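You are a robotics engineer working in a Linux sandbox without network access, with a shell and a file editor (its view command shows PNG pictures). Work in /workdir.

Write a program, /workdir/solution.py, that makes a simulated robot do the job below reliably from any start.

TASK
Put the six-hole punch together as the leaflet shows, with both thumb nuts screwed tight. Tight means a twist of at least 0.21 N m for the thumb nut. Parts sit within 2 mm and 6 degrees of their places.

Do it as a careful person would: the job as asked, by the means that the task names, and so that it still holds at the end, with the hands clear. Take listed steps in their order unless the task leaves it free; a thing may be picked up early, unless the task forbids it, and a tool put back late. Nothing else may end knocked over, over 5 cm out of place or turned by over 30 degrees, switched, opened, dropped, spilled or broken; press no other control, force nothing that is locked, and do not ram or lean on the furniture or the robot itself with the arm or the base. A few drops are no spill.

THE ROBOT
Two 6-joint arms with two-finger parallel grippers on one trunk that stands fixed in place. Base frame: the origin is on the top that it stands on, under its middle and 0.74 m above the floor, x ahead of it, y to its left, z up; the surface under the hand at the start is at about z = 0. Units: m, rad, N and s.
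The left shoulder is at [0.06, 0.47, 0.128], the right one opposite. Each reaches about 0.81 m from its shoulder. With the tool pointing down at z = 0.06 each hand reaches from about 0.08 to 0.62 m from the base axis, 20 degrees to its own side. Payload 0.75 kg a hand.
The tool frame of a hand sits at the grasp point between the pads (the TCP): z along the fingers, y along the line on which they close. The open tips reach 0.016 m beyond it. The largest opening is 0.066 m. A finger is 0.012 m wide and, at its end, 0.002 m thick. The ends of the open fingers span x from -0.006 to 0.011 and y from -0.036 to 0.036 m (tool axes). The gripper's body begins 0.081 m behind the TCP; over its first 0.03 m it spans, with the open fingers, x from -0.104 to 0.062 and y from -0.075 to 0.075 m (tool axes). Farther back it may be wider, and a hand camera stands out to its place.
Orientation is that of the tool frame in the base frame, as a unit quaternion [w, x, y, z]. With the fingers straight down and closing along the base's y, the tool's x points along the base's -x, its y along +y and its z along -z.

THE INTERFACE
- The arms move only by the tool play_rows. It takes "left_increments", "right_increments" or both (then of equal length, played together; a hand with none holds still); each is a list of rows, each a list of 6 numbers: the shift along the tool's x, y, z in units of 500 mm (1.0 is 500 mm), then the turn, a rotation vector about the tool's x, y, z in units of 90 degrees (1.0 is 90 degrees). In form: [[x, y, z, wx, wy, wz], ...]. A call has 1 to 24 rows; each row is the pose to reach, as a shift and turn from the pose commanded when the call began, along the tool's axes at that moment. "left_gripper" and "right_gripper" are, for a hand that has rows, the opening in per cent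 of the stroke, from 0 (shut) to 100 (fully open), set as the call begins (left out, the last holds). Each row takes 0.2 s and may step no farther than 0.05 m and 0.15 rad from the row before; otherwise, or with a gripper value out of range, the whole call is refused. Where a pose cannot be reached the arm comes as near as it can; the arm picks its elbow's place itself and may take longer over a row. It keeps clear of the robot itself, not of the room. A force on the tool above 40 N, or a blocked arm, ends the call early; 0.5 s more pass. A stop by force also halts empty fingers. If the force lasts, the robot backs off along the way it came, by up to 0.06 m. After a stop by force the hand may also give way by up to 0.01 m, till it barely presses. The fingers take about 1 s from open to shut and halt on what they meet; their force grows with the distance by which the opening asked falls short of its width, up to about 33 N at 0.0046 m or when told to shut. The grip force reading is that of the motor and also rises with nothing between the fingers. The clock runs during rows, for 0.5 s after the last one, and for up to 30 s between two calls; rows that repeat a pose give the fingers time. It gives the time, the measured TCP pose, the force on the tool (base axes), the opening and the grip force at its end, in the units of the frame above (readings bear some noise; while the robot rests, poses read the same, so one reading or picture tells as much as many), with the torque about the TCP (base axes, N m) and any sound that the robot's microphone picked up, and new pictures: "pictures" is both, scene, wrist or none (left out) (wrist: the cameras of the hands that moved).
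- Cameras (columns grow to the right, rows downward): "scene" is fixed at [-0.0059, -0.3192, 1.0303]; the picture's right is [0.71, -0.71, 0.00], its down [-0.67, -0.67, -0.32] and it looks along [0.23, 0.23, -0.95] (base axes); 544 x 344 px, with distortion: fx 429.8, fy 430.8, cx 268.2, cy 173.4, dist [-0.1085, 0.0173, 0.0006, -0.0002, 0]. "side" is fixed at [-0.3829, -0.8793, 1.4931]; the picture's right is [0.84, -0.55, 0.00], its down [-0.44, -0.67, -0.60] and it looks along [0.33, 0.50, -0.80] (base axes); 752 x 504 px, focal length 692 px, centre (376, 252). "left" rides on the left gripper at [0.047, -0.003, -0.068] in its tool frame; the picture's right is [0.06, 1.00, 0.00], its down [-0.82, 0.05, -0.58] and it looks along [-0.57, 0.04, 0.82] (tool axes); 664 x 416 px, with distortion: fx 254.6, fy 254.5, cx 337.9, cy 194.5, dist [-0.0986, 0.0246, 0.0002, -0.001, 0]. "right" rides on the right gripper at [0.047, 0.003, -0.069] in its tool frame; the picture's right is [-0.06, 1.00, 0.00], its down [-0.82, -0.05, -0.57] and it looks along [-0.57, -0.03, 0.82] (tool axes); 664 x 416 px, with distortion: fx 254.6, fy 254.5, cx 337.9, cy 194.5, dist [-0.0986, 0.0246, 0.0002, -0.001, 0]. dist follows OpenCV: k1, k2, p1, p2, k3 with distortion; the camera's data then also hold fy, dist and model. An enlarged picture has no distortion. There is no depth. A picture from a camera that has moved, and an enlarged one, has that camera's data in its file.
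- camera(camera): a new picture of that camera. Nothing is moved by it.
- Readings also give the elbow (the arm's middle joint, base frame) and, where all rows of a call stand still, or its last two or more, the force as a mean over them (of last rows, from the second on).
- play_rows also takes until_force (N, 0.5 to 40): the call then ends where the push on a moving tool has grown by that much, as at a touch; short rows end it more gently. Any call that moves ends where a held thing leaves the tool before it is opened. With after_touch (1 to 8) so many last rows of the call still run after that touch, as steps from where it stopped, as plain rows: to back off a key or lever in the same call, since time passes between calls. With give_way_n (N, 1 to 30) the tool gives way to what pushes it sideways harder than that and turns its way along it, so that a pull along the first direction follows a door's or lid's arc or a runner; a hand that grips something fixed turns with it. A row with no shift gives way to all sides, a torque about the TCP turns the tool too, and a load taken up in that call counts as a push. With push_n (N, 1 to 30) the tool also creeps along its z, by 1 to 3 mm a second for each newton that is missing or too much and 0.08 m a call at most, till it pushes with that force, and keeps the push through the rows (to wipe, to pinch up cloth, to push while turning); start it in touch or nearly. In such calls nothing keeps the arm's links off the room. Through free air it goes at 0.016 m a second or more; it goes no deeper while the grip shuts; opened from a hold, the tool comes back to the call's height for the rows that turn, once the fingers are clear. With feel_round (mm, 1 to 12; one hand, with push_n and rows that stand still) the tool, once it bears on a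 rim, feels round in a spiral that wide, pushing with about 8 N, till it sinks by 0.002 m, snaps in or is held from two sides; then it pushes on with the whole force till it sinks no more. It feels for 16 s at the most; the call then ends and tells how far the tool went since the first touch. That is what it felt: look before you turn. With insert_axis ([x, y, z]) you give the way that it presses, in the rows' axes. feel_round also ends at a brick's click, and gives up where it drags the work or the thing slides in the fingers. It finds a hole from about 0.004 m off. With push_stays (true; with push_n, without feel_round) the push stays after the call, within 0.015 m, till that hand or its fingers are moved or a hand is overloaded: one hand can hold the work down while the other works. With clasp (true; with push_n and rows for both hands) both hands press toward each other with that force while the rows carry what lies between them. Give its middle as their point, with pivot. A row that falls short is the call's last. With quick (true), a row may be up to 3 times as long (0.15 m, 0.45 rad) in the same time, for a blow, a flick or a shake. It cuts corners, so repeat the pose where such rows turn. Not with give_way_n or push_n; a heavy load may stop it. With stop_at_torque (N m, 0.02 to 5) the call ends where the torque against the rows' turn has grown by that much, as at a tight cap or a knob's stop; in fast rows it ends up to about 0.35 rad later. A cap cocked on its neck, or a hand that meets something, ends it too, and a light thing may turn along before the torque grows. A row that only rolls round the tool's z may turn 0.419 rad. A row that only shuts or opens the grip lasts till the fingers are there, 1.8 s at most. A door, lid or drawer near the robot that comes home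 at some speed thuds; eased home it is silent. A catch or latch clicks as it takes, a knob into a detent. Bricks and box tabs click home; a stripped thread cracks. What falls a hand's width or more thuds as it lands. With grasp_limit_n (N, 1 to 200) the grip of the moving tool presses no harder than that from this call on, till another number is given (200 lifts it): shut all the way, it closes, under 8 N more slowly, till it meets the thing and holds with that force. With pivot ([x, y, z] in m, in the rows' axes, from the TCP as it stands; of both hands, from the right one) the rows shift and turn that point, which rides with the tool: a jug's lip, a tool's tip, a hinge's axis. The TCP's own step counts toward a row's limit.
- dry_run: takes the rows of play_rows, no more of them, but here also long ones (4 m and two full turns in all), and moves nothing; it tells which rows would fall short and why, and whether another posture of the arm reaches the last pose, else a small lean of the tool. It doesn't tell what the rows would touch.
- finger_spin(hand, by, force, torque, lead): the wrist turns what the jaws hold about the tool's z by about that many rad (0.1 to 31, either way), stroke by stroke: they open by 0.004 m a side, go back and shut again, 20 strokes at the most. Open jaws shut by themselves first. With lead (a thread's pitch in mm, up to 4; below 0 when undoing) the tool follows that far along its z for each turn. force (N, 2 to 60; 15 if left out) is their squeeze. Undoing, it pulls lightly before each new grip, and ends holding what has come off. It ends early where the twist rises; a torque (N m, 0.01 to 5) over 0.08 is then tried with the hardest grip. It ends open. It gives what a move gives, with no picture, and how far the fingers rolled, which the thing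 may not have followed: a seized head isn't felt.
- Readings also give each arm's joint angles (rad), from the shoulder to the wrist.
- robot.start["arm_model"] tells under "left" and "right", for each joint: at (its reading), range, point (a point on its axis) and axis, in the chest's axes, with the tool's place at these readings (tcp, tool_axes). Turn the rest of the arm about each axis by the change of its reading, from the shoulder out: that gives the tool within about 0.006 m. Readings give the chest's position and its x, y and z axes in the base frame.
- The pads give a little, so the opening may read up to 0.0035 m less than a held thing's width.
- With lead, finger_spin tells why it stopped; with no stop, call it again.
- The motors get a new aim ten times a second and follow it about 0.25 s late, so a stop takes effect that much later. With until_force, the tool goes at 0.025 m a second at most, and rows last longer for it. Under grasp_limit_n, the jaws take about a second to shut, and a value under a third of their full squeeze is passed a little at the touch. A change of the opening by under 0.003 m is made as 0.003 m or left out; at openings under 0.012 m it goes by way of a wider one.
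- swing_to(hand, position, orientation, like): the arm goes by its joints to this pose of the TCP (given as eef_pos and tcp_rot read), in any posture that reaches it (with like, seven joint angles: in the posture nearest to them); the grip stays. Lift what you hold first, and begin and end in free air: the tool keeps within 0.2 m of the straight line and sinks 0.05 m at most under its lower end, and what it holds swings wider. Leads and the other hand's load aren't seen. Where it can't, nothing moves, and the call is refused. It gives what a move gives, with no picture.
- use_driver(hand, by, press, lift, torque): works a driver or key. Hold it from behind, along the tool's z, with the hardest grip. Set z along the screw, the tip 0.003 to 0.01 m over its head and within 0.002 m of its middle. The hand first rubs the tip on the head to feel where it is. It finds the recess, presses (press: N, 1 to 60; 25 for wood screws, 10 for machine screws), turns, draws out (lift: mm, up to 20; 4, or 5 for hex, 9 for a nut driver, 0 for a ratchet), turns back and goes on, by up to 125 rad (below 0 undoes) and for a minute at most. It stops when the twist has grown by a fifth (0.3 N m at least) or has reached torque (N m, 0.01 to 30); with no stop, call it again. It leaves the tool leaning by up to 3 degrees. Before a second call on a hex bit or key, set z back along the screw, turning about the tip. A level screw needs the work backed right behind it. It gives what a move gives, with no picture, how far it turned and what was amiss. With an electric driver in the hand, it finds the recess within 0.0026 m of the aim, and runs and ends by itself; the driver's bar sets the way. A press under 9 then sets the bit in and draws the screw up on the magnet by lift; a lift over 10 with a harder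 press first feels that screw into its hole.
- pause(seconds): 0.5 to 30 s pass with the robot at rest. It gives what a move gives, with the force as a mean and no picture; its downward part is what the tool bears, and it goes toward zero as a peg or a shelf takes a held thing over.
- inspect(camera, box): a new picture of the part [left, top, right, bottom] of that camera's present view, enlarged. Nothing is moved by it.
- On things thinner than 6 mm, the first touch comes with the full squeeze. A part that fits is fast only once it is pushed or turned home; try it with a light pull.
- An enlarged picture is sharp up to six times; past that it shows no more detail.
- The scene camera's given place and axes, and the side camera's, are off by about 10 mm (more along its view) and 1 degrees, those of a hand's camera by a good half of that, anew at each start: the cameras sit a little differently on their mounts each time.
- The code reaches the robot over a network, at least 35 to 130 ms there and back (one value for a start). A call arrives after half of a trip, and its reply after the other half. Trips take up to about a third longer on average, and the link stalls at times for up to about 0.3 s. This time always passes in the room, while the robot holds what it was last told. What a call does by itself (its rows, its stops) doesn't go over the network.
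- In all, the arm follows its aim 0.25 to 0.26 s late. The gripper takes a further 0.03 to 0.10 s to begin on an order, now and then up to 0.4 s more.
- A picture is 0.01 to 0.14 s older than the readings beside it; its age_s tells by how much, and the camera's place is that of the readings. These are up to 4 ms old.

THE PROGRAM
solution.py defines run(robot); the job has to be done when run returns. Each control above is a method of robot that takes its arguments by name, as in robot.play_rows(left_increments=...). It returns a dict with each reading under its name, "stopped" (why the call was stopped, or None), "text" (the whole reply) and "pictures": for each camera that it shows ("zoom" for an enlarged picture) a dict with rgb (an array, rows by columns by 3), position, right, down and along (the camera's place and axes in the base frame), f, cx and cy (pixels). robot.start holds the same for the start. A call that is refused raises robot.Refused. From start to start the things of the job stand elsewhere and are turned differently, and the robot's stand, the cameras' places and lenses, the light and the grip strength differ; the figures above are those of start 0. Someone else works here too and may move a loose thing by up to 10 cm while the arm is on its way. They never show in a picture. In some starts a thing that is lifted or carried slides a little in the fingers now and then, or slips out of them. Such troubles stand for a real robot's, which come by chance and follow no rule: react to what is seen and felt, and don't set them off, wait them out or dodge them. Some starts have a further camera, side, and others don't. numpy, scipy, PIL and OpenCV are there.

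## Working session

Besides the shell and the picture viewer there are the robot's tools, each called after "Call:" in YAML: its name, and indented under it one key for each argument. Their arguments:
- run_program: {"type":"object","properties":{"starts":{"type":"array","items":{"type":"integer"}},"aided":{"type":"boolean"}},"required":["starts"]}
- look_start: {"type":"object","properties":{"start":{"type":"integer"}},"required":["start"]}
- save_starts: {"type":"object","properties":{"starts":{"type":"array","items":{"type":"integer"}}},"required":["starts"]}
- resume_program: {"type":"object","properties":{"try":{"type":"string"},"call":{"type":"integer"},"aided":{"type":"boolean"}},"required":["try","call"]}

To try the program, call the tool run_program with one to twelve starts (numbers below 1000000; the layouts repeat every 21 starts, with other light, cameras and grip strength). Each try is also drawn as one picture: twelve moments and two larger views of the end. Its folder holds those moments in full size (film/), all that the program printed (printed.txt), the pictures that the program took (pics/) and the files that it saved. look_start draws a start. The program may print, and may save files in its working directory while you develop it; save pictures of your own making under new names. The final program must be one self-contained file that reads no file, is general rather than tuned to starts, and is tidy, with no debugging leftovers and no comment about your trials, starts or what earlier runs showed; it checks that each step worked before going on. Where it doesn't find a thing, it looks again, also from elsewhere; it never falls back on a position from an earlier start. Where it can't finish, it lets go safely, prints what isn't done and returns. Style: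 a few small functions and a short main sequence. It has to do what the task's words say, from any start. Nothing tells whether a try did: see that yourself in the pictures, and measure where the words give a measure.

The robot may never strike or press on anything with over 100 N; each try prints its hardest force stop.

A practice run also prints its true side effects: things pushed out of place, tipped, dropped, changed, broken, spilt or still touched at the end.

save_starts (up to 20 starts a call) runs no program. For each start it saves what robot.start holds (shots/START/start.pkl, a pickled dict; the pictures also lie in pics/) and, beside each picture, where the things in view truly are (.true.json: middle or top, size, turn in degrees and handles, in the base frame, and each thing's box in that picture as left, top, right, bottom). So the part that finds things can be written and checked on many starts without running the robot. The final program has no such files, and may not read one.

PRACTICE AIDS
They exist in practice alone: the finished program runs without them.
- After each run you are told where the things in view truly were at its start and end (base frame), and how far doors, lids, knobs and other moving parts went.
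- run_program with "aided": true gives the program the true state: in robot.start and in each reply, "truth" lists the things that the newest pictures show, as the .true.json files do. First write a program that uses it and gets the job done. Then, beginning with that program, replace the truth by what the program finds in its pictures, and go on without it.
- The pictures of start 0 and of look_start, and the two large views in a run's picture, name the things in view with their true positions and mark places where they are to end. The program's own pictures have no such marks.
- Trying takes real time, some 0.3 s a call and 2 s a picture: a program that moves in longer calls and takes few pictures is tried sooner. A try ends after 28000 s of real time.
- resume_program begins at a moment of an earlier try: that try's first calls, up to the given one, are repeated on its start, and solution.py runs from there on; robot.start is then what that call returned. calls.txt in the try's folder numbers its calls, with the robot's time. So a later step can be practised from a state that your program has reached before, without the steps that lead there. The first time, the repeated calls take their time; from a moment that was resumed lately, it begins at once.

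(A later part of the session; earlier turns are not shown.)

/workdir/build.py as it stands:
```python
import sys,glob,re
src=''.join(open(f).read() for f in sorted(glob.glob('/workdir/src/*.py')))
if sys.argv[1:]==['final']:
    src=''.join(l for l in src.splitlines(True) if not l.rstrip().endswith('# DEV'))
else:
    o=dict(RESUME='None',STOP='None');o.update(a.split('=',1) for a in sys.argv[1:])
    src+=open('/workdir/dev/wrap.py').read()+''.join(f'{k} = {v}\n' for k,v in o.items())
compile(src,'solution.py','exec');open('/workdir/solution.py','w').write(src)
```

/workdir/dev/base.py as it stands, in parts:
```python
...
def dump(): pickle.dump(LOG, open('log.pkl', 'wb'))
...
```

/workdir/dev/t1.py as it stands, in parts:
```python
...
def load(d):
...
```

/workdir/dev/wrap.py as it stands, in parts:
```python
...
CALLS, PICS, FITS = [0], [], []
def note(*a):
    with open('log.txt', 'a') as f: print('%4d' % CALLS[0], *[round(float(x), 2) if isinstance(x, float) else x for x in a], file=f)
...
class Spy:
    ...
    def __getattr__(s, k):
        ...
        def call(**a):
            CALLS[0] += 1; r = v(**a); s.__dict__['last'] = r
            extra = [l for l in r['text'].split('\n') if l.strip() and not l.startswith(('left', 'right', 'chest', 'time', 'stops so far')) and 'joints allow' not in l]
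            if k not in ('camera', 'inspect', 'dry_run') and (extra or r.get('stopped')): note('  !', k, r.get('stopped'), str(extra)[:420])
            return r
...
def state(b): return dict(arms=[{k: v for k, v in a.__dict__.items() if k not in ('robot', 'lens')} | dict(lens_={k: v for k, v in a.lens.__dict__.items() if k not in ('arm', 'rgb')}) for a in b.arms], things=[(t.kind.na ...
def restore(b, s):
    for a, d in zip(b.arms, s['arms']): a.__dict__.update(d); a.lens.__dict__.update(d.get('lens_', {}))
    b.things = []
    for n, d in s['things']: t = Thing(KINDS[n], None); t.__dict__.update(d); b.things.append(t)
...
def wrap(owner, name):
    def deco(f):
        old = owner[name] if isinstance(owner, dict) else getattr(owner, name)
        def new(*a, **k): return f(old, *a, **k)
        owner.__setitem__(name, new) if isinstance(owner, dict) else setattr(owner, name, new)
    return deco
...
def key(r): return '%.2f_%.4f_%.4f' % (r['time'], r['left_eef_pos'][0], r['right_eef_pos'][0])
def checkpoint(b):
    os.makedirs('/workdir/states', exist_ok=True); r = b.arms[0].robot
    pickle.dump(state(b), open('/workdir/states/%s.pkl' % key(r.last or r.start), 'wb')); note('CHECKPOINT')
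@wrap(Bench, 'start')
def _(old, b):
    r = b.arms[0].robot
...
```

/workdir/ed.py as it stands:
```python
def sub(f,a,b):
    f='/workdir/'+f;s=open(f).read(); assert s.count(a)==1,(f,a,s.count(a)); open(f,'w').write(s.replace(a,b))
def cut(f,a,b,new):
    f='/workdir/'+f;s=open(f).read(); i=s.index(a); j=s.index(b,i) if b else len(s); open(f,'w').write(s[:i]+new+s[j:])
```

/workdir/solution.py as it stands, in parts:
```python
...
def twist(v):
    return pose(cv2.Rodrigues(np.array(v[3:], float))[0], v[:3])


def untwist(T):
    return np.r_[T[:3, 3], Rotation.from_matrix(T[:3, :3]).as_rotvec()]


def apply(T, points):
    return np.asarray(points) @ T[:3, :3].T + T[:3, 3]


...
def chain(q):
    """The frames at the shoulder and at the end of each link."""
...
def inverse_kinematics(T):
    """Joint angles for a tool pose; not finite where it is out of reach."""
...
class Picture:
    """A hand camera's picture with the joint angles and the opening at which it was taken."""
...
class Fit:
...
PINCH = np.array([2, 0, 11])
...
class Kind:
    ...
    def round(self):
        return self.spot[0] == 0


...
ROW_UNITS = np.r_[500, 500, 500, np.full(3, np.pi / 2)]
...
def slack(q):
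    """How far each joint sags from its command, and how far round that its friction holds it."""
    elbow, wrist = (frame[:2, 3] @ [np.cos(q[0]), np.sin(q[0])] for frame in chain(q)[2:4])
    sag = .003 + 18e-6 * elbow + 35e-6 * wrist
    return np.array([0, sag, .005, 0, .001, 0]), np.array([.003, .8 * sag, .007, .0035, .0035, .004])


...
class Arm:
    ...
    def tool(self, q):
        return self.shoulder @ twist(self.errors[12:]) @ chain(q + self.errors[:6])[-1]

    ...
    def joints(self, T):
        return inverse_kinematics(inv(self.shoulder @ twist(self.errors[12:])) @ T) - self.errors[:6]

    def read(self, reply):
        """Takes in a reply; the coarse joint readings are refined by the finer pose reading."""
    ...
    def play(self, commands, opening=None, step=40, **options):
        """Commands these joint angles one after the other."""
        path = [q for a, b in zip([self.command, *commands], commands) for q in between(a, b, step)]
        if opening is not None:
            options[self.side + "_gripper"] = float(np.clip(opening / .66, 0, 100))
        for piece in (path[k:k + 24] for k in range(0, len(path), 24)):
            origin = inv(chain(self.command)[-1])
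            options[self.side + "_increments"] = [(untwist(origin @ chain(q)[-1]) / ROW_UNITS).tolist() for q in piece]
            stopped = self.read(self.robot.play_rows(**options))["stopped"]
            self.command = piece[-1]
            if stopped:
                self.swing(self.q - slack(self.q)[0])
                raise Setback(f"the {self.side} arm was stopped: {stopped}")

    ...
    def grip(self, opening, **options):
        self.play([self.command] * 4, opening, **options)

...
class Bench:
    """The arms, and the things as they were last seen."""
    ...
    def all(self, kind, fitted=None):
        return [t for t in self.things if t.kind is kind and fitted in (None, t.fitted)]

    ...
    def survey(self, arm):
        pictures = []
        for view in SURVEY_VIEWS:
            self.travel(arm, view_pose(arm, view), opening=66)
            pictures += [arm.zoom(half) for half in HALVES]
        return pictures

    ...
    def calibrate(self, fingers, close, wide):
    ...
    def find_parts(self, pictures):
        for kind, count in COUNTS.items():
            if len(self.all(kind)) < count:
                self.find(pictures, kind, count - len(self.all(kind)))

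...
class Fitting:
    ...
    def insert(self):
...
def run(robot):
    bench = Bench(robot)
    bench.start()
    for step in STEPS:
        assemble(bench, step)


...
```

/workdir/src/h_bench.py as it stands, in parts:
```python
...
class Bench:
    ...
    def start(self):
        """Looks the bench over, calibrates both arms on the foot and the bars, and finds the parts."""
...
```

Call:
run_program:
  starts: [0,1,2,5,7,10]

```text
start 0: the program ran to its end; ended at 129 s after 89 calls; force stops 0; side effects: none; picture: runs/010_start0/film.png
truly, at the start (base frame, m): punch foot middle [0.154, 0.032, 0.029], turned 83.0 degrees; die plate middle [0.276, 0.075, 0.015], turned -102.0 degrees; guide bar middle [0.333, 0.063, 0.042], turned -102.0 degrees; press bar middle [0.387, 0.051, 0.03], turned -102.0 degrees; punch spring middle [0.086, 0.26, 0.01], turned -92.0 degrees; punch spring middle [-0.03, 0.256, 0.01], turned 51.0 degrees; punch spring middle [0.184, 0.429, 0.01], turned 31.0 degrees; punch spring middle [0.488, 0.078, 0.01], turned 144.0 degrees; punch spring middle [0.065, 0.163, 0.01], turned 142.0 degrees; punch spring middle [0.05, 0.246, 0.01], turned 178.0 degrees; spacer collar middle [0.33, 0.328, 0.004], turned 42.0 degrees; punch pin middle [0.418, -0.096, 0.02], turned 174.0 degrees; punch pin middle [0.064, -0.074, 0.02], turned 96.0 degrees; punch pin middle [0.078, -0.265, 0.02], turned -42.0 degrees; punch pin middle [0.337, -0.361, 0.02], turned -152.0 degrees; punch pin middle [0.249, -0.4, 0.02], turned 39.0 degrees
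truly, at the end (base frame, m): punch foot middle [0.154, 0.032, 0.029], turned 83.0 degrees; die plate middle [0.276, 0.075, 0.015], turned -102.0 degrees; guide bar middle [0.333, 0.063, 0.042], turned -102.0 degrees; press bar middle [0.387, 0.051, 0.03], turned -102.0 degrees; punch spring middle [0.086, 0.26, 0.01], turned -92.0 degrees; punch spring middle [-0.03, 0.256, 0.01], turned 51.0 degrees; punch spring middle [0.184, 0.429, 0.01], turned 31.0 degrees; punch spring middle [0.488, 0.078, 0.01], turned 144.0 degrees; punch spring middle [0.065, 0.163, 0.01], turned 142.0 degrees; punch spring middle [0.05, 0.246, 0.01], turned 178.0 degrees; spacer collar middle [0.33, 0.328, 0.004], turned 42.0 degrees; punch pin middle [0.418, -0.096, 0.02], turned 174.0 degrees; punch pin middle [0.064, -0.074, 0.02], turned 96.0 degrees; punch pin middle [0.078, -0.265, 0.02], turned -42.0 degrees; punch pin middle [0.337, -0.361, 0.02], turned -152.0 degrees; punch pin middle [0.249, -0.4, 0.02], turned 39.0 degrees
CKPOINT')
                                                          ~~~^^^^^^^^^^^^^^^^^^^
  File "solution.py", line 1305, in key
    def key(r): return '%.2f_%.4f_%.4f' % (r['time'], r['left_eef_pos'][0], r['right_eef_pos'][0])
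                                           ~^^^^^^^^
KeyError: 'time'

start 1: the program ran to its end; ended at 132 s after 89 calls; force stops 0; side effects: none; picture: runs/010_start1/film.png
truly, at the start (base frame, m): punch foot middle [0.16, 0.04, 0.029], turned 91.0 degrees; die plate middle [0.288, 0.05, 0.015], turned -90.0 degrees; guide bar middle [0.346, 0.05, 0.042], turned -90.0 degrees; press bar middle [0.401, 0.05, 0.03], turned -90.0 degrees; punch spring middle [0.033, 0.307, 0.01], turned -137.0 degrees; punch spring middle [0.466, 0.036, 0.01], turned 62.0 degrees; punch spring middle [0.35, 0.233, 0.01], turned -78.0 degrees; punch spring middle [0.46, 0.211, 0.01], turned -126.0 degrees; punch spring middle [0.527, 0.027, 0.01], turned 144.0 degrees; punch spring middle [0.056, 0.15, 0.01], turned 40.0 degrees; spacer collar middle [0.484, 0.289, 0.004], turned -133.0 degrees; punch pin middle [-0.014, -0.253, 0.02], turned -152.0 degrees; punch pin middle [0.389, -0.087, 0.02], turned -175.0 degrees; punch pin middle [0.387, -0.125, 0.02], turned 49.0 degrees; punch pin middle [0.039, -0.064, 0.02], turned -59.0 degrees; punch pin middle [0.326, -0.122, 0.02], turned 61.0 degrees
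truly, at the end (base frame, m): punch foot middle [0.16, 0.04, 0.029], turned 91.0 degrees; die plate middle [0.288, 0.05, 0.015], turned -90.0 degrees; guide bar middle [0.346, 0.05, 0.042], turned -90.0 degrees; press bar middle [0.401, 0.05, 0.03], turned -90.0 degrees; punch spring middle [0.033, 0.307, 0.01], turned -137.0 degrees; punch spring middle [0.466, 0.036, 0.01], turned 62.0 degrees; punch spring middle [0.35, 0.233, 0.01], turned -78.0 degrees; punch spring middle [0.46, 0.211, 0.01], turned -126.0 degrees; punch spring middle [0.527, 0.027, 0.01], turned 144.0 degrees; punch spring middle [0.056, 0.15, 0.01], turned 40.0 degrees; spacer collar middle [0.484, 0.289, 0.004], turned -133.0 degrees; punch pin middle [-0.014, -0.253, 0.02], turned -152.0 degrees; punch pin middle [0.389, -0.087, 0.02], turned -175.0 degrees; punch pin middle [0.387, -0.125, 0.02], turned 49.0 degrees; punch pin middle [0.039, -0.064, 0.02], turned -59.0 degrees; punch pin middle [0.326, -0.122, 0.02], turned 61.0 degrees
CKPOINT')
                                                          ~~~^^^^^^^^^^^^^^^^^^^
  File "solution.py", line 1305, in key
    def key(r): return '%.2f_%.4f_%.4f' % (r['time'], r['left_eef_pos'][0], r['right_eef_pos'][0])
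                                           ~^^^^^^^^
KeyError: 'time'

start 2: the program ran to its end; ended at 127 s after 89 calls; force stops 0; side effects: none; picture: runs/010_start2/film.png
truly, at the start (base frame, m): punch foot middle [0.188, 0.01, 0.029], turned -92.0 degrees; die plate middle [0.295, 0.001, 0.015], turned -91.0 degrees; guide bar middle [0.353, 0.0, 0.042], turned -91.0 degrees; press bar middle [0.426, 0.101, 0.027], turned 94.0 degrees; punch spring middle [0.117, 0.193, 0.01], turned 159.0 degrees; punch spring middle [0.11, 0.056, 0.01], turned -120.0 degrees; punch spring middle [0.051, 0.084, 0.01], turned 19.0 degrees; punch spring middle [0.17, 0.369, 0.01], turned 112.0 degrees; punch spring middle [0.078, 0.27, 0.01], turned -89.0 degrees; punch spring middle [0.388, 0.284, 0.01], turned 124.0 degrees; spacer collar middle [0.009, 0.101, 0.004], turned -10.0 degrees; punch pin middle [0.416, -0.304, 0.02], turned 89.0 degrees; punch pin middle [0.053, -0.192, 0.02], turned -59.0 degrees; punch pin middle [0.368, -0.214, 0.02], turned 131.0 degrees; punch pin middle [0.375, -0.249, 0.02], turned -4.0 degrees; punch pin middle [0.042, -0.094, 0.02], turned 0.0 degrees
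truly, at the end (base frame, m): punch foot middle [0.188, 0.01, 0.029], turned -92.0 degrees; die plate middle [0.295, 0.001, 0.015], turned -91.0 degrees; guide bar middle [0.353, 0.0, 0.042], turned -91.0 degrees; press bar middle [0.426, 0.101, 0.027], turned 94.0 degrees; punch spring middle [0.117, 0.193, 0.01], turned 159.0 degrees; punch spring middle [0.11, 0.056, 0.01], turned -120.0 degrees; punch spring middle [0.051, 0.084, 0.01], turned 19.0 degrees; punch spring middle [0.17, 0.369, 0.01], turned 112.0 degrees; punch spring middle [0.078, 0.27, 0.01], turned -89.0 degrees; punch spring middle [0.388, 0.284, 0.01], turned 124.0 degrees; spacer collar middle [0.009, 0.101, 0.004], turned -10.0 degrees; punch pin middle [0.416, -0.304, 0.02], turned 89.0 degrees; punch pin middle [0.053, -0.192, 0.02], turned -59.0 degrees; punch pin middle [0.368, -0.214, 0.02], turned 131.0 degrees; punch pin middle [0.375, -0.249, 0.02], turned -4.0 degrees; punch pin middle [0.042, -0.094, 0.02], turned 0.0 degrees
CKPOINT')
                                                          ~~~^^^^^^^^^^^^^^^^^^^
  File "solution.py", line 1305, in key
    def key(r): return '%.2f_%.4f_%.4f' % (r['time'], r['left_eef_pos'][0], r['right_eef_pos'][0])
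                                           ~^^^^^^^^
KeyError: 'time'

start 5: the program ran to its end; ended at 130 s after 89 calls; force stops 0; side effects: none; picture: runs/010_start5/film.png
truly, at the start (base frame, m): punch foot middle [0.174, 0.066, 0.029], turned -97.0 degrees; die plate middle [0.282, 0.072, 0.015], turned -89.0 degrees; guide bar middle [0.34, 0.073, 0.042], turned -89.0 degrees; press bar middle [0.474, 0.142, 0.02], turned 16.0 degrees; punch spring middle [0.466, 0.271, 0.01], turned -88.0 degrees; punch spring middle [-0.033, 0.22, 0.01], turned 69.0 degrees; punch spring middle [0.405, 0.357, 0.01], turned 45.0 degrees; punch spring middle [0.377, 0.252, 0.01], turned -119.0 degrees; punch spring middle [0.065, 0.114, 0.01], turned 24.0 degrees; punch spring middle [0.291, 0.332, 0.02], turned 165.0 degrees; spacer collar middle [0.45, 0.227, 0.004], turned -6.0 degrees; punch pin middle [0.409, -0.086, 0.02], turned 159.0 degrees; punch pin middle [0.381, -0.138, 0.02], turned -74.0 degrees; punch pin middle [0.263, -0.108, 0.02], turned -115.0 degrees; punch pin middle [0.035, -0.247, 0.02], turned 14.0 degrees; punch pin middle [0.204, -0.34, 0.02], turned -108.0 degrees
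truly, at the end (base frame, m): punch foot middle [0.174, 0.066, 0.029], turned -97.0 degrees; die plate middle [0.282, 0.072, 0.015], turned -89.0 degrees; guide bar middle [0.34, 0.073, 0.042], turned -89.0 degrees; press bar middle [0.474, 0.142, 0.02], turned 16.0 degrees; punch spring middle [-0.033, 0.22, 0.01], turned 69.0 degrees; punch spring middle [0.405, 0.357, 0.01], turned 45.0 degrees; punch spring middle [0.377, 0.252, 0.01], turned -119.0 degrees; punch spring middle [0.065, 0.114, 0.01], turned 24.0 degrees; punch spring middle [0.291, 0.332, 0.02], turned 165.0 degrees; spacer collar middle [0.45, 0.227, 0.004], turned -6.0 degrees; punch pin middle [0.409, -0.086, 0.02], turned 159.0 degrees; punch pin middle [0.381, -0.138, 0.02], turned -74.0 degrees; punch pin middle [0.263, -0.108, 0.02], turned -115.0 degrees; punch pin middle [0.035, -0.247, 0.02], turned 14.0 degrees; punch pin middle [0.204, -0.34, 0.02], turned -108.0 degrees; punch pin middle [0.357, -0.341, 0.02], turned 136.0 degrees
CKPOINT')
                                                          ~~~^^^^^^^^^^^^^^^^^^^
  File "solution.py", line 1305, in key
    def key(r): return '%.2f_%.4f_%.4f' % (r['time'], r['left_eef_pos'][0], r['right_eef_pos'][0])
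                                           ~^^^^^^^^
KeyError: 'time'

start 7: the program ran to its end; ended at 130 s after 89 calls; force stops 0; side effects: none; picture: runs/010_start7/film.png
truly, at the start (base frame, m): punch foot middle [0.19, 0.064, 0.029], turned -84.0 degrees; die plate middle [0.289, 0.04, 0.015], turned -91.0 degrees; guide bar middle [0.347, 0.039, 0.042], turned -91.0 degrees; press bar middle [0.402, 0.038, 0.03], turned -91.0 degrees; punch spring middle [0.111, 0.257, 0.01], turned 150.0 degrees; punch spring middle [0.023, 0.267, 0.01], turned 35.0 degrees; punch spring middle [0.405, 0.225, 0.01], turned 130.0 degrees; punch spring middle [0.177, 0.434, 0.01], turned 152.0 degrees; punch spring middle [0.429, 0.299, 0.01], turned -174.0 degrees; punch spring middle [0.46, 0.138, 0.01], turned -54.0 degrees; spacer collar middle [0.477, 0.1, 0.004], turned 174.0 degrees; punch pin middle [0.348, -0.131, 0.02], turned 132.0 degrees; punch pin middle [0.113, -0.289, 0.02], turned 102.0 degrees; punch pin middle [0.172, -0.12, 0.02], turned -163.0 degrees; punch pin middle [0.419, -0.103, 0.02], turned 43.0 degrees; punch pin middle [0.091, -0.216, 0.02], turned -168.0 degrees
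truly, at the end (base frame, m): punch foot middle [0.19, 0.064, 0.029], turned -84.0 degrees; die plate middle [0.289, 0.04, 0.015], turned -91.0 degrees; guide bar middle [0.347, 0.039, 0.042], turned -91.0 degrees; press bar middle [0.402, 0.038, 0.03], turned -91.0 degrees; punch spring middle [0.111, 0.257, 0.01], turned 150.0 degrees; punch spring middle [0.023, 0.267, 0.01], turned 35.0 degrees; punch spring middle [0.405, 0.225, 0.01], turned 130.0 degrees; punch spring middle [0.429, 0.299, 0.01], turned -174.0 degrees; punch spring middle [0.46, 0.138, 0.01], turned -54.0 degrees; spacer collar middle [0.477, 0.1, 0.004], turned 174.0 degrees; punch pin middle [0.348, -0.131, 0.02], turned 132.0 degrees; punch pin middle [0.113, -0.289, 0.02], turned 102.0 degrees; punch pin middle [0.172, -0.12, 0.02], turned -163.0 degrees; punch pin middle [0.419, -0.103, 0.02], turned 43.0 degrees; punch pin middle [0.091, -0.216, 0.02], turned -168.0 degrees; punch pin middle [0.05, -0.083, 0.02], turned 23.0 degrees
CKPOINT')
                                                          ~~~^^^^^^^^^^^^^^^^^^^
  File "solution.py", line 1305, in key
    def key(r): return '%.2f_%.4f_%.4f' % (r['time'], r['left_eef_pos'][0], r['right_eef_pos'][0])
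                                           ~^^^^^^^^
KeyError: 'time'

start 10: the program ran to its end; ended at 135 s after 89 calls; force stops 0; side effects: none; picture: runs/010_start10/film.png
truly, at the start (base frame, m): punch foot middle [0.205, 0.068, 0.029], turned -89.0 degrees; die plate middle [0.287, 0.064, 0.015], turned -90.0 degrees; guide bar middle [0.345, 0.064, 0.042], turned -90.0 degrees; press bar middle [0.4, 0.064, 0.03], turned -90.0 degrees; punch spring middle [0.069, 0.26, 0.01], turned -131.0 degrees; punch spring middle [0.404, 0.29, 0.01], turned 128.0 degrees; punch spring middle [0.392, 0.215, 0.01], turned -175.0 degrees; punch spring middle [0.068, 0.303, 0.01], turned -12.0 degrees; punch spring middle [0.517, 0.075, 0.01], turned -22.0 degrees; punch spring middle [0.323, 0.355, 0.01], turned -117.0 degrees; spacer collar middle [0.463, 0.133, 0.004], turned -1.0 degrees; punch pin middle [0.305, -0.309, 0.02], turned 71.0 degrees; punch pin middle [0.361, -0.222, 0.02], turned 5.0 degrees; punch pin middle [0.095, -0.237, 0.02], turned 103.0 degrees; punch pin middle [0.321, -0.105, 0.02], turned -114.0 degrees; punch pin middle [0.166, -0.231, 0.026], turned 6.0 degrees
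truly, at the end (base frame, m): punch foot middle [0.205, 0.068, 0.029], turned -89.0 degrees; die plate middle [0.287, 0.064, 0.015], turned -90.0 degrees; guide bar middle [0.345, 0.064, 0.042], turned -90.0 degrees; press bar middle [0.4, 0.064, 0.03], turned -90.0 degrees; punch spring middle [0.069, 0.26, 0.01], turned -131.0 degrees; punch spring middle [0.404, 0.29, 0.01], turned 128.0 degrees; punch spring middle [0.392, 0.215, 0.01], turned -175.0 degrees; punch spring middle [0.068, 0.303, 0.01], turned -12.0 degrees; punch spring middle [0.517, 0.075, 0.01], turned -22.0 degrees; punch spring middle [0.323, 0.355, 0.01], turned -117.0 degrees; spacer collar middle [0.463, 0.133, 0.004], turned -1.0 degrees; punch pin middle [0.305, -0.309, 0.02], turned 71.0 degrees; punch pin middle [0.361, -0.222, 0.02], turned 5.0 degrees; punch pin middle [0.095, -0.237, 0.02], turned 103.0 degrees; punch pin middle [0.321, -0.105, 0.02], turned -114.0 degrees; punch pin middle [0.166, -0.231, 0.026], turned 6.0 degrees
CKPOINT')
                                                          ~~~^^^^^^^^^^^^^^^^^^^
  File "solution.py", line 1305, in key
    def key(r): return '%.2f_%.4f_%.4f' % (r['time'], r['left_eef_pos'][0], r['right_eef_pos'][0])
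                                           ~^^^^^^^^
KeyError: 'time'
```

```bash
cd /workdir; python3 -c "
import pickle;s=pickle.load(open('shots/0/start.pkl','rb'));print(s.keys());print(s['text'][:200])"; cat dev/fake.py; for s in 1 2 5 7 10; do echo == $s; sed -n 1,13p runs/010_start$s/log.txt | cut -c5-200; done
```

```text
dict_keys(['stopped', 'text', 'time', 'left_eef_pos', 'left_tcp_rot', 'left_wrist_force', 'left_moment', 'left_grip_width', 'left_gripper_force', 'left_joint angles', 'left_elbow', 'right_eef_pos', 'right_tcp_rot', 'right_wrist_force', 'right_moment', 'right_grip_width', 'right_gripper_force', 'right_joint angles', 'right_elbow', 'chest position', 'chest axes', 'pictures', 'arm_model'])
time: 0.0
left_eef_pos: [0.2808, 0.2167, 0.2949]
left_tcp_rot: [-0.003, 0.001, 1.0, 0.003]
left_wrist_force: [-0.6, -0.6, 0.5]
left_moment: [0.05, 0.01, -0.03]
left_grip_width: 0.066
left_gripper_forc
# offline smoke test of the planner with a kinematic fake robot
exec(open('/workdir/solution.py').read());import os;os.chdir('/workdir/v')
class F:
    start=pickle.load(open('/workdir/shots/0/start.pkl','rb'))
b=Bench(F())
def play(a,c,opening=None,step=40,**k):
    path=[q for x,y in zip([a.command,*c],c) for q in between(x,y,step)];print(a.side,len(path),'rows',np.round([a.tool(q)[2,3] for q in c]));a.command=c[-1];a.q=c[-1]+slack(c[-1])[0]
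Arm.play=play
for a in b.arms:a.q=a.command=a.joints(view_pose(a,PARKED));a.parked=True
t=time.time()
for v in SURVEY_VIEWS+CALIBRATION_VIEWS: b.travel(b.arms[0],view_pose(b.arms[0],v))
print(time.time()-t)
== 1
 cal left [  1.19   0.5   -1.85 -28.62 -28.19 -58.35   1.69  -2.41  -0.72   2.72   2.75   5.54  -0.01  -0.52  -0.35  -1.24  -1.86   0.01] 44
 cal right [ 10.06  -4.02  -0.83 -57.69   2.54  25.94  -3.26  -1.11  -9.49   7.85   1.49  -3.36  -0.12   0.6   -1.35  -2.04   2.08   0.1 ] 44
   foot [164  37   0  91]F
   die plate [292  46  12 -90]
   guide bar [350  46  12 -90]
   press bar [405  46  12 -90]
   spacer collar [  79 -211   -1] [491 285   0]
   thumb nut [278 414   1] [ 372 -230    1]
   spring [355 229  -1] [ 38 305   1] [ 60 148  -1] [468 206  -4] [470  31  -1] [531  22  -1]
   pin [391 -92   1] [ 368 -164    0] [ 389 -130    1] [ 328 -126    0] [ 42 -66  -1] [ -12 -254   -1]
   peg board [226 308  -1   0]
   pin block [ 222 -213   -1    0]
   leaflet [ 468 -330    0   -1]
== 2
 cal left [-20.    -9.67   1.61  53.66  -9.01 -41.08   1.4   -2.75   1.9    4.19   1.71  -1.37  -0.06  -2.14  -1.35   2.71   3.91  -0.2 ] 61
 cal right [  3.31  -2.76   0.87 -25.67  16.21   1.37  -2.82  -0.84  -7.7    5.52   3.8   -4.95   0.13   2.04  -1.66  -2.82  -3.51   0.03] 61
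   foot [188  10   0 -92]F
   die plate [295   1  12 -91]
   guide bar [353   0  12 -91]
   press bar [426  98  11 -87]
   spacer collar [  9 102  -1] [ 314 -192    1]
   thumb nut [ 185 -366   -1] [368 213   2]
   spring [ 79 271  -1] [117 194  -1] [172 368   0] [50 84 -2] [110  56  -1] [389 284   0]
   pin [ 374 -249    0] [ 414 -304    2] [ 367 -215    0] [  52 -191   -1] [ 41 -94  -2] [103 -69  -2]
   peg board [222 260  -1   0]
   pin block [ 219 -260    0    0]
   leaflet [ 466 -350    1    0]
== 5
 cal left [ 18.6   -6.49   0.07 -30.78  36.36 -41.83   0.2    3.5    5.86   8.45   5.87   4.13   0.18   0.59  -1.42  -1.4    3.3    0.19] 60
 cal right [  5.22  -0.88   1.61  10.25  -7.82 -54.6   -2.12  -4.28   5.6    3.11   3.09   0.14  -0.17  -0.59  -1.13  -0.28  -3.34   0.05] 60
   foot [170  66   0  84]F
   die plate [278  73  12 -88]
   guide bar [337  75  11 -88]
   press bar [469 145   3  17]
   spacer collar [444 230   1] [  51 -148    0]
   thumb nut [213 435   1] [ 358 -267    0]
   spring [285 333  11] [371 255   0] [-38 218  -1] [ 61 113  -1] [399 360   1] [460 274   0]
   pin [ 205 -339   -1] [407 -83   0] [  36 -248    0] [ 379 -136    1] [ 261 -108    1] [ 358 -339   -1]
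   peg board [215 313  -1   0]
   pin block [ 220 -209    0    1]
   leaflet [ 472 -226   -2    0]
== 7
 cal left [ 7.34 -3.11  6.66 -7.82  7.37  6.48 -2.54 -3.77 14.54  1.1   0.43  3.78  0.04  0.25 -0.3   0.18  0.52  0.07] 46
 cal right [ -2.34  -2.21   3.97  19.44 -11.12   4.63  -0.57  -0.49 -14.53  -0.35 -12.38  -2.14  -0.06  -0.29  -0.74   0.19   0.    -0.02] 46
   foot [189  65   0 -84]F
   die plate [288  41  12 -91]
   guide bar [346  40  11 -91]
   press bar [401  40  11 -91]
   spacer collar [476 102   0] [ 156 -370    0]
   thumb nut [-14 174   0] [ 408 -244    3]
   spring [404 227  -2] [110 258   0] [175 435   0] [427 301  -2] [ 21 266   1] [460 139  -3]
   pin [ 113 -288   -1] [  92 -216   -1] [ 418 -102    1] [ 348 -129    0] [ 172 -119    1] [ 50 -83  -1]
   peg board [218 312  -2   0]
   pin block [ 220 -209   -1    0]
   leaflet [ 480 -294   -1    0]
== 10
 cal left [ -9.8   12.47 -12.73 -15.24 -27.28  -4.87   2.49  -3.43  -1.48   5.94   8.82  -8.94  -0.19   1.27  -0.23   0.63  -2.77  -0.1 ] 56
 cal right [-16.36  -4.45  11.03  13.7   -0.42 -28.45  -0.95   2.51 -10.56  10.14  11.19  -2.74   0.2   -1.27   0.38  -0.17   1.16  -0.16] 56
   foot [209  66   0 -90]F
   die plate [291  60  11 -91]
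   guide bar [349  59  11 -91]
   press bar [404  59  11 -91]
   spacer collar [467 128  -1] [  93 -178    0]
   thumb nut [340 248   1] [ 374 -186    0]
   spring [ 75 259   1] [ 75 302   0] [410 285  -2] [398 211  -3] [329 351  -1] [533  63   8]L
   pin [ 166 -233    5] [ 160 -119    1] [  96 -238    0] [ 322 -109    1] [ 304 -313    0] [ 360 -226    1]
   peg board [227 309  -1   0]
   pin block [ 220 -212   -1   -1]
   leaflet [ 465 -278   -1   -1]
```

```bash
cd /workdir && python3 - <<'E'
from ed import *
cut('dev/wrap.py',"def checkpoint(b):","@wrap(Bench, 'start')","""def checkpoint(b):
    os.makedirs('/workdir/states', exist_ok=True); r = b.arms[0].robot.pause(seconds=.5)
    for a in b.arms: a.read(r)
    pickle.dump(state(b), open('/workdir/states/%s.pkl' % key(r), 'wb')); pickle.dump(state(b), open('state_%04d.pkl' % CALLS[0], 'wb')); note('CHECKPOINT', r['time'])
""")
sub('dev/wrap.py',"r = v(**a); s.__dict__['last'] = r\n","r = v(**a)\n            if 'time' in r: s.__dict__['last'] = r\n")
E
cat > dev/off.py <<'E'
# offline helpers; exec after solution.py (dev build)
import glob,json
def mkpic(d,b):
    p=Picture.__new__(Picture);p.__dict__.update(d);p.rgb=cv2.imdecode(d['png'],1);p.arm=b.arms[d['side']=='right'];return p
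class R0:
    start=pickle.load(open('/workdir/shots/0/start.pkl','rb'))
def bench_of(s,robot=None):
    b=Bench(robot or R0());restore(b,s);return b
def load_survey(run):
    d=pickle.load(open(f'/workdir/runs/{run}/survey.pkl','rb'));b=bench_of(d['state']);return b,[[mkpic(p,b) for p in l] for l in d['pics']]
def load_fit(f):
    d=pickle.load(open(f,'rb'));b=bench_of(d['state']);return b,[mkpic(p,b) for p in d['pics']],b.things[d['thing']],d
def detected(run):
    f=f'/workdir/runs/{run}/detected.pkl'
    if not os.path.exists(f):
        b,(fi,cl,wi)=load_survey(run);b.calibrate(fi,cl,wi);b.find_parts(wi);pickle.dump(state(b),open(f,'wb'))
    return pickle.load(open(f,'rb'))
E
cat > dev/fake.py <<'E'
# offline smoke test with a kinematic fake robot: fake.py run [run...]
exec(open('/workdir/solution.py').read());exec(open('/workdir/dev/off.py').read())
os.makedirs('/workdir/v/fake',exist_ok=True);os.chdir('/workdir/v/fake')
class Fake(R0):
    class Refused(Exception): pass
    t=1.;rows=0
    def reply(s):
        r=dict(time=s.t,stopped=None,text='the twist rose',pictures={})
        for a in s.b.arms:
            q=s.q[a.side];T=a.shoulder@chain(q)[-1]
            r.update({a.side+'_'+k:v for k,v in dict(eef_pos=T[:3,3]/1000,tcp_rot=np.roll(Rotation.from_matrix(T[:3,:3]).as_quat(),1),grip_width=s.w[a.side]/1000,gripper_force=0,wrist_force=[0,0,0],moment=[0,0,0]).items()})
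            r[a.side+'_joint angles']=np.insert(q*[-a.sign,1,1,-a.sign,1,-a.sign],2,0)
        return r
    def goto(s,side,c):
        assert np.isfinite(c).all(),'unreachable row'
        sag,fr=slack(c);s.q[side]=np.clip(s.q[side],c+sag-fr,c+sag+fr);s.c[side]=c
    def play_rows(s,**k):
        for a in s.b.arms:
            rows=k.get(a.side+'_increments')
            if rows:
                assert len(rows)<=24;T0=chain(s.c[a.side])[-1];last=np.eye(4)
                for r in rows:
                    D=twist(np.array(r)*ROW_UNITS);d=untwist(inv(last)@D);last=D
                    assert norm(d[:3])<50 and norm(d[3:])<.15
                    s.goto(a.side,inverse_kinematics(T0@D));s.t+=.2
                g=k.get(a.side+'_gripper')
                if g is not None:
                    p=apply(a.tool(s.q[a.side]),PINCH);near=[t for t in s.b.things if t.kind.grip and norm(apply(t.pose,Z*t.kind.grip[1])-p)<5]
                    s.w[a.side]=max(g*.66,near[0].kind.grip[0]-1 if near else 0)
        s.t+=.5;return s.reply()
    def swing_to(s,hand,like,**k):
        a=s.b.arms[hand=='right'];s.goto(hand,np.delete(like,2)*[-a.sign,1,1,-a.sign,1,-a.sign]);s.t+=1;return s.reply()
    def pause(s,seconds): s.t+=seconds;return s.reply()
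    def finger_spin(s,hand,by,lead=0,**k):
        a=s.b.arms[hand=='right'];T=a.tool(s.q[hand]);T[2,3]=max(64,T[2,3]-by/6.28*lead);s.q[hand]=a.joints(T);s.w[hand]=36;return s.reply()
    def camera(s,camera): return dict(text='',pictures={camera:R0.start['pictures'][camera]})
    def inspect(s,camera,box): return dict(text='',pictures=dict(zoom=R0.start['pictures'][camera]))
    def dry_run(s,**k): return dict(text='every row is in reach')
S=[detected(r) if not r.endswith('.pkl') else pickle.load(open(r,'rb')) for r in sys.argv[1:]]
Bench.measure=lambda b,p,t,*a,**k:Fit(t.pose,np.eye(6),.9)
checkpoint=lambda b:0
for s in S:
    r=Fake();b=r.b=bench_of(s,Spy(r));r.q={a.side:a.q for a in b.arms};r.c={a.side:a.command for a in b.arms};r.w={a.side:a.opening for a in b.arms}
    Bench.start=lambda b:0;Bench.__new__=lambda c,*a:b;init=Bench.__init__;Bench.__init__=lambda *a:None
    open('log.txt','w');t=time.time();CALLS[0]=0;run(r);Bench.__init__=init;Bench.__new__=lambda c,*a:object.__new__(c)
    L=open('log.txt').read().split('\n');print('time',round(r.t),'calls',CALLS[0],'cpu',round(time.time()-t))
    if os.environ.get('V'): print('\n'.join(l for l in L if 'PLAN' in l or 'merit' in l))
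    else: print(' '.join(l.split()[-1] for l in L if 'merit' in l))
E
python3 build.py; export OMP_NUM_THREADS=1; (python3 dev/fake.py 010_start0 010_start1 010_start2 > v/f1.txt 2>&1 &) ; V=1 python3 dev/fake.py 010_start5 2>&1 | tail -50;  python3 dev/fake.py 010_start7 010_start10; sleep 20; cat v/f1.txt
```

```text
time 780 calls 450 cpu 18
   0 merit -0.51
   0 PLAN die plate left pick [278.2  73.1  11.7 -88.3] pitch 0 seat [  0. 180.] open 42 0s
  22 merit 1.38
  22 PLAN spacer collar left pick [444.2 229.7   0.9 -30. ] pitch 0 seat [ 126. -150.] open 34 1s
  45 merit 1.48
  45 PLAN spacer collar right pick [  51.1 -148.4   -0.4   90. ] pitch 0 seat [-126.    0.] open 34 1s
  69 merit 3.78
  69 PLAN guide bar left pick [336.6  74.9  11.3 -88.2] pitch 0 seat [  0. 180.] open 42 0s
  91 merit 5.91
  91 PLAN thumb nut left pick [213.4 435.    0.6 -15. ] pitch 0 seat [126. 180.] open 40 0s
 124 merit 3.86
 124 PLAN thumb nut right pick [ 358.4 -267.3    0.1   30. ] pitch 0 seat [-126.    0.] open 40 0s
 157 merit 5.08
 157 PLAN spring left pick [285.1 333.2  11.3 -30. ] pitch 0 seat [-63.5   0. ] open 25 1s
 179 merit 4.82
 179 PLAN spring left pick [371.2 254.6  -0.  -30. ] pitch 0 seat [-44.5   0. ] open 25 1s
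 200 merit 5.44
 200 PLAN spring left pick [ -37.7  218.2   -0.9 -105. ] pitch 0 seat [-25.5   0. ] open 25 1s
 222 merit 2.87
 222 PLAN spring left pick [ 61.4 113.2  -1.  -45. ] pitch 10 seat [ 63.5 165. ] open 25 1s
 244 merit 4.43
 244 PLAN spring left pick [398.6 359.5   0.6 -15. ] pitch 0 seat [44.5  0. ] open 25 0s
 265 merit 3.95
 265 PLAN spring left pick [459.7 273.9  -0.4 -30. ] pitch 0 seat [25.5  0. ] open 25 0s
 286 merit 2.93
 286 PLAN pin right pick [ 204.6 -339.3   -0.7   45. ] pitch 0 seat [ 63.5 180. ] open 26 0s
 309 merit 0.58
 309 PLAN pin right pick [406.8 -83.1   0.1  75. ] pitch 0 seat [ 44.5 180. ] open 26 1s
 331 merit 2.48
 331 PLAN pin right pick [  35.7 -247.9    0.2  105. ] pitch 0 seat [ 25.5 180. ] open 26 0s
 355 merit -1.22
 355 PLAN pin right pick [ 378.7 -135.7    0.6   75. ] pitch 20 seat [-63.5 -45. ] open 26 0s
 378 merit -0.33
 378 PLAN pin left pick [ 261.4 -107.7    1.1   75. ] pitch 20 seat [-44.5  30. ] open 26 1s
 403 merit 0.13
 403 PLAN pin right pick [ 357.6 -339.3   -0.6   30. ] pitch -10 seat [-25.5 180. ] open 26 0s
 426 merit 2.41
 426 PLAN press bar left pick [ 469.   145.     2.6 -163.4] pitch 20 seat [0. 0.] open 52 0s
time 763 calls 444 cpu 20
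0.6 -1.38 2.19 0.18 -3.08 5.02 3.26 1.38 2.9 4.06 5.44 3.91 5.93 5.11 5.02 5.09 2.24 5.42 5.83 3.46 2.89 1.8 2.32 3.61 0.43 4.01 -0.97 1.78 -0.12 1.85 2.43 0.29 3.34 0.34
st recent call last):
  File "<string>", line 1323, in _
  File "<string>", line 1218, in run
  File "<string>", line 1205, in assemble
  File "<string>", line 1263, in new
  File "<string>", line 1304, in _
  File "<string>", line 1056, in make_plan
Setback: no hand can take the spring where it is

time 245 calls 154 cpu 5
-0.68 0.71 0.1 1.57 -2.51 4.53 3.29 1.25 -32.07
recent call last):
  File "<string>", line 1323, in _
  File "<string>", line 1218, in run
  File "<string>", line 1205, in assemble
  File "<string>", line 1263, in new
  File "<string>", line 1304, in _
  File "<string>", line 1056, in make_plan
Setback: no hand can take the thumb nut where it is

time 203 calls 121 cpu 3
-0.69 0.61 2.2 -1.62 4.7 -37.79
time 775 calls 443 cpu 20
2.27 -0.71 3.18
time 758 calls 440 cpu 24
-0.68 0.71 0.1 1.57 -2.51 4.53 3.29 1.25 -32.07 3.06
```

```bash
cd /workdir && sed -i "s#os.makedirs('/workdir/v/fake',exist_ok=True);os.chdir('/workdir/v/fake')#D='/workdir/v/fake_'+os.path.basename(sys.argv[1]);os.makedirs(D,exist_ok=True);os.chdir(D)#" dev/fake.py; export OMP_NUM_THREADS=1; for r in 010_start0 010_start1 010_start2; do V=1 python3 dev/fake.py $r 2>&1 | tail -4; done
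```

```text
  68 PLAN guide bar left pick [ 330.9   62.4   11.8 -101.8] pitch 30 seat [  0. 180.] open 37 0s
  88 merit 4.7
  88 PLAN thumb nut right pick [  92.6 -205.5   -0.2   90. ] pitch 0 seat [-126.    0.] open 40 0s
 121 merit -37.79
 400 merit 2.27
 400 PLAN pin right pick [ -12.3 -253.7   -0.9  105. ] pitch 0 seat [-25.5 165. ] open 26 0s
 423 merit 3.18
 423 PLAN press bar left pick [404.9  45.6  11.9 -90.4] pitch 0 seat [0. 0.] open 52 0s
 399 merit 1.25
 399 PLAN pin right pick [102.9 -68.9  -1.9  75. ] pitch 0 seat [-25.5 165. ] open 26 2s
 422 merit 3.06
 422 PLAN press bar left pick [425.7  98.4  10.5 -86.7] pitch 0 seat [0. 0.] open 52 0s
```

Call:
run_program:
  starts: [1,2,5,7]

```text
start 1: the program ran to its end; ended at 534 s after 248 calls; force stops 0; side effects: punch nut1 is still touched; picture: runs/011_start1/film.png
truly, at the start (base frame, m): punch foot middle [0.16, 0.04, 0.029], turned 91.0 degrees; die plate middle [0.288, 0.05, 0.015], turned -90.0 degrees; guide bar middle [0.346, 0.05, 0.042], turned -90.0 degrees; press bar middle [0.401, 0.05, 0.03], turned -90.0 degrees; punch spring middle [0.033, 0.307, 0.01], turned -137.0 degrees; punch spring middle [0.466, 0.036, 0.01], turned 62.0 degrees; punch spring middle [0.35, 0.233, 0.01], turned -78.0 degrees; punch spring middle [0.46, 0.211, 0.01], turned -126.0 degrees; punch spring middle [0.527, 0.027, 0.01], turned 144.0 degrees; punch spring middle [0.056, 0.15, 0.01], turned 40.0 degrees; spacer collar middle [0.484, 0.289, 0.004], turned -133.0 degrees; punch pin middle [-0.014, -0.253, 0.02], turned -152.0 degrees; punch pin middle [0.389, -0.087, 0.02], turned -175.0 degrees; punch pin middle [0.387, -0.125, 0.02], turned 49.0 degrees; punch pin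 middle [0.039, -0.064, 0.02], turned -59.0 degrees; punch pin middle [0.326, -0.122, 0.02], turned 61.0 degrees
truly, at the end (base frame, m): punch foot middle [0.189, 0.094, 0.029], turned 83.0 degrees; die plate middle [0.189, 0.093, 0.019], turned -97.0 degrees; guide bar middle [0.19, 0.094, 0.06], turned 83.0 degrees; press bar middle [0.401, 0.05, 0.03], turned -90.0 degrees; punch spring middle [0.033, 0.307, 0.01], turned -137.0 degrees; punch spring middle [0.466, 0.036, 0.01], turned 62.0 degrees; punch spring middle [0.35, 0.233, 0.01], turned -78.0 degrees; punch spring middle [0.46, 0.211, 0.01], turned -126.0 degrees; punch spring middle [0.527, 0.027, 0.01], turned 144.0 degrees; punch spring middle [0.056, 0.15, 0.01], turned 40.0 degrees; spacer collar middle [0.204, 0.219, 0.026], turned 163.0 degrees; punch pin middle [-0.014, -0.253, 0.02], turned -152.0 degrees; punch pin middle [0.389, -0.087, 0.02], turned -175.0 degrees; punch pin middle [0.387, -0.125, 0.02], turned 49.0 degrees; punch pin middle [0.039, -0.064, 0.02], turned -59.0 degrees; punch pin middle [0.326, -0.122, 0.02], turned 61.0 degrees
", line 1157, in lower
    self.aim()
    ~~~~~~~~^^
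  File "solution.py", line 1139, in aim
    self.see_base(whole)
    ~~~~~~~~~~~~~^^^^^^^
  File "solution.py", line 1119, in see_base
    raise Setback(f"the {base.kind.name} is not where it was")
<run_path>.Setback: the foot is not where it was

start 2: the program ran to its end; ended at 450 s after 214 calls; force stops 1, the hardest at 45 N; side effects: none; picture: runs/011_start2/film.png
truly, at the start (base frame, m): punch foot middle [0.188, 0.01, 0.029], turned -92.0 degrees; die plate middle [0.295, 0.001, 0.015], turned -91.0 degrees; guide bar middle [0.353, 0.0, 0.042], turned -91.0 degrees; press bar middle [0.426, 0.101, 0.027], turned 94.0 degrees; punch spring middle [0.117, 0.193, 0.01], turned 159.0 degrees; punch spring middle [0.11, 0.056, 0.01], turned -120.0 degrees; punch spring middle [0.051, 0.084, 0.01], turned 19.0 degrees; punch spring middle [0.17, 0.369, 0.01], turned 112.0 degrees; punch spring middle [0.078, 0.27, 0.01], turned -89.0 degrees; punch spring middle [0.388, 0.284, 0.01], turned 124.0 degrees; spacer collar middle [0.009, 0.101, 0.004], turned -10.0 degrees; punch pin middle [0.416, -0.304, 0.02], turned 89.0 degrees; punch pin middle [0.053, -0.192, 0.02], turned -59.0 degrees; punch pin middle [0.368, -0.214, 0.02], turned 131.0 degrees; punch pin middle [0.375, -0.249, 0.02], turned -4.0 degrees; punch pin middle [0.042, -0.094, 0.02], turned 0.0 degrees
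truly, at the end (base frame, m): punch foot middle [0.188, 0.01, 0.029], turned -92.0 degrees; die plate middle [0.188, 0.01, 0.019], turned -92.0 degrees; guide bar middle [0.188, 0.01, 0.06], turned -92.0 degrees; press bar middle [0.426, 0.101, 0.027], turned 94.0 degrees; punch spring middle [0.117, 0.193, 0.01], turned 159.0 degrees; punch spring middle [0.11, 0.056, 0.01], turned -120.0 degrees; punch spring middle [0.051, 0.084, 0.01], turned 19.0 degrees; punch spring middle [0.17, 0.369, 0.01], turned 112.0 degrees; punch spring middle [0.078, 0.27, 0.01], turned -89.0 degrees; punch spring middle [0.388, 0.284, 0.01], turned 124.0 degrees; spacer collar middle [0.192, 0.135, 0.026], turned 154.0 degrees; punch pin middle [0.416, -0.304, 0.02], turned 89.0 degrees; punch pin middle [0.053, -0.192, 0.02], turned -59.0 degrees; punch pin middle [0.368, -0.214, 0.02], turned 131.0 degrees; punch pin middle [0.375, -0.249, 0.02], turned -4.0 degrees; punch pin middle [0.042, -0.094, 0.02], turned 0.0 degrees
ion.py", line 547, in play
    raise Setback(f"the {self.side} arm was stopped: {stopped}")
<run_path>.Setback: the right arm was stopped: stopped in row 4 (right hand): the force on the tool passed its limit at 45 N (the readings are from after the stop); the commanded pose is now the measured one

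start 5: the program ran to its end; ended at 906 s after 466 calls; force stops 0; side effects: punch pin3 is still touched; picture: runs/011_start5/film.png
truly, at the start (base frame, m): punch foot middle [0.174, 0.066, 0.029], turned -97.0 degrees; die plate middle [0.282, 0.072, 0.015], turned -89.0 degrees; guide bar middle [0.34, 0.073, 0.042], turned -89.0 degrees; press bar middle [0.474, 0.142, 0.02], turned 16.0 degrees; punch spring middle [0.466, 0.271, 0.01], turned -88.0 degrees; punch spring middle [-0.033, 0.22, 0.01], turned 69.0 degrees; punch spring middle [0.405, 0.357, 0.01], turned 45.0 degrees; punch spring middle [0.377, 0.252, 0.01], turned -119.0 degrees; punch spring middle [0.065, 0.114, 0.01], turned 24.0 degrees; punch spring middle [0.291, 0.332, 0.02], turned 165.0 degrees; spacer collar middle [0.45, 0.227, 0.004], turned -6.0 degrees; punch pin middle [0.409, -0.086, 0.02], turned 159.0 degrees; punch pin middle [0.381, -0.138, 0.02], turned -74.0 degrees; punch pin middle [0.263, -0.108, 0.02], turned -115.0 degrees; punch pin middle [0.035, -0.247, 0.02], turned 14.0 degrees; punch pin middle [0.204, -0.34, 0.02], turned -108.0 degrees
truly, at the end (base frame, m): punch foot middle [0.173, 0.067, 0.029], turned -97.0 degrees; die plate middle [0.173, 0.067, 0.019], turned -97.0 degrees; guide bar middle [0.174, 0.067, 0.06], turned -97.0 degrees; press bar middle [0.474, 0.142, 0.02], turned 16.0 degrees; punch spring middle [0.171, 0.042, 0.051], turned -155.0 degrees; punch spring middle [0.167, 0.005, 0.051], turned -118.0 degrees; punch spring middle [0.17, 0.023, 0.051], turned -33.0 degrees; punch spring middle [0.179, 0.111, 0.051], turned 177.0 degrees; punch spring middle [0.177, 0.093, 0.051], turned -29.0 degrees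; punch spring middle [0.182, 0.13, 0.051], turned 104.0 degrees; punch pin middle [0.409, -0.086, 0.02], turned 159.0 degrees; punch pin middle [0.381, -0.138, 0.02], turned -74.0 degrees; punch pin middle [0.263, -0.108, 0.02], turned -115.0 degrees; punch pin middle [0.168, 0.003, 0.092], turned -7.0 degrees; punch pin middle [0.204, -0.34, 0.02], turned -108.0 degrees; punch pin middle [0.357, -0.341, 0.02], turned 136.0 degrees
 in aim
    self.see_part(picture_of(arm, self.part) if self.kind.round else whole)
    ~~~~~~~~~~~~~^^^^^^^^^^^^^^^^^^^^^^^^^^^^^^^^^^^^^^^^^^^^^^^^^^^^^^^^^^
  File "solution.py", line 1112, in see_part
    raise Setback(f"the {self.kind.name} has slipped")
<run_path>.Setback: the pin has slipped

start 7: the program ran to its end; ended at 556 s after 217 calls; force stops 1, the hardest at 41 N; side effects: punch guide is still touched; picture: runs/011_start7/film.png
truly, at the start (base frame, m): punch foot middle [0.19, 0.064, 0.029], turned -84.0 degrees; die plate middle [0.289, 0.04, 0.015], turned -91.0 degrees; guide bar middle [0.347, 0.039, 0.042], turned -91.0 degrees; press bar middle [0.402, 0.038, 0.03], turned -91.0 degrees; punch spring middle [0.111, 0.257, 0.01], turned 150.0 degrees; punch spring middle [0.023, 0.267, 0.01], turned 35.0 degrees; punch spring middle [0.405, 0.225, 0.01], turned 130.0 degrees; punch spring middle [0.177, 0.434, 0.01], turned 152.0 degrees; punch spring middle [0.429, 0.299, 0.01], turned -174.0 degrees; punch spring middle [0.46, 0.138, 0.01], turned -54.0 degrees; spacer collar middle [0.477, 0.1, 0.004], turned 174.0 degrees; punch pin middle [0.348, -0.131, 0.02], turned 132.0 degrees; punch pin middle [0.113, -0.289, 0.02], turned 102.0 degrees; punch pin middle [0.172, -0.12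, 0.02], turned -163.0 degrees; punch pin middle [0.419, -0.103, 0.02], turned 43.0 degrees; punch pin middle [0.091, -0.216, 0.02], turned -168.0 degrees
truly, at the end (base frame, m): punch foot middle [0.207, 0.105, 0.029], turned -90.0 degrees; die plate middle [0.207, 0.104, 0.019], turned -90.0 degrees; guide bar middle [0.208, 0.105, 0.06], turned 90.0 degrees; press bar middle [0.402, 0.038, 0.03], turned -91.0 degrees; punch spring middle [0.111, 0.257, 0.01], turned 150.0 degrees; punch spring middle [0.023, 0.267, 0.01], turned 35.0 degrees; punch spring middle [0.405, 0.225, 0.01], turned 130.0 degrees; punch spring middle [0.429, 0.299, 0.01], turned -174.0 degrees; punch spring middle [0.46, 0.138, 0.01], turned -54.0 degrees; spacer collar middle [0.207, 0.23, 0.026], turned 82.0 degrees; punch pin middle [0.348, -0.131, 0.02], turned 132.0 degrees; punch pin middle [0.113, -0.289, 0.02], turned 102.0 degrees; punch pin middle [0.172, -0.12, 0.02], turned -163.0 degrees; punch pin middle [0.419, -0.103, 0.02], turned 43.0 degrees; punch pin middle [0.091, -0.216, 0.02], turned -168.0 degrees; punch pin middle [0.05, -0.083, 0.02], turned 23.0 degrees
ution.py", line 547, in play
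    raise Setback(f"the {self.side} arm was stopped: {stopped}")
<run_path>.Setback: the left arm was stopped: stopped in row 4 (left hand): the force on the tool passed its limit at 41 N (the readings are from after the stop); the commanded pose is now the measured one
```

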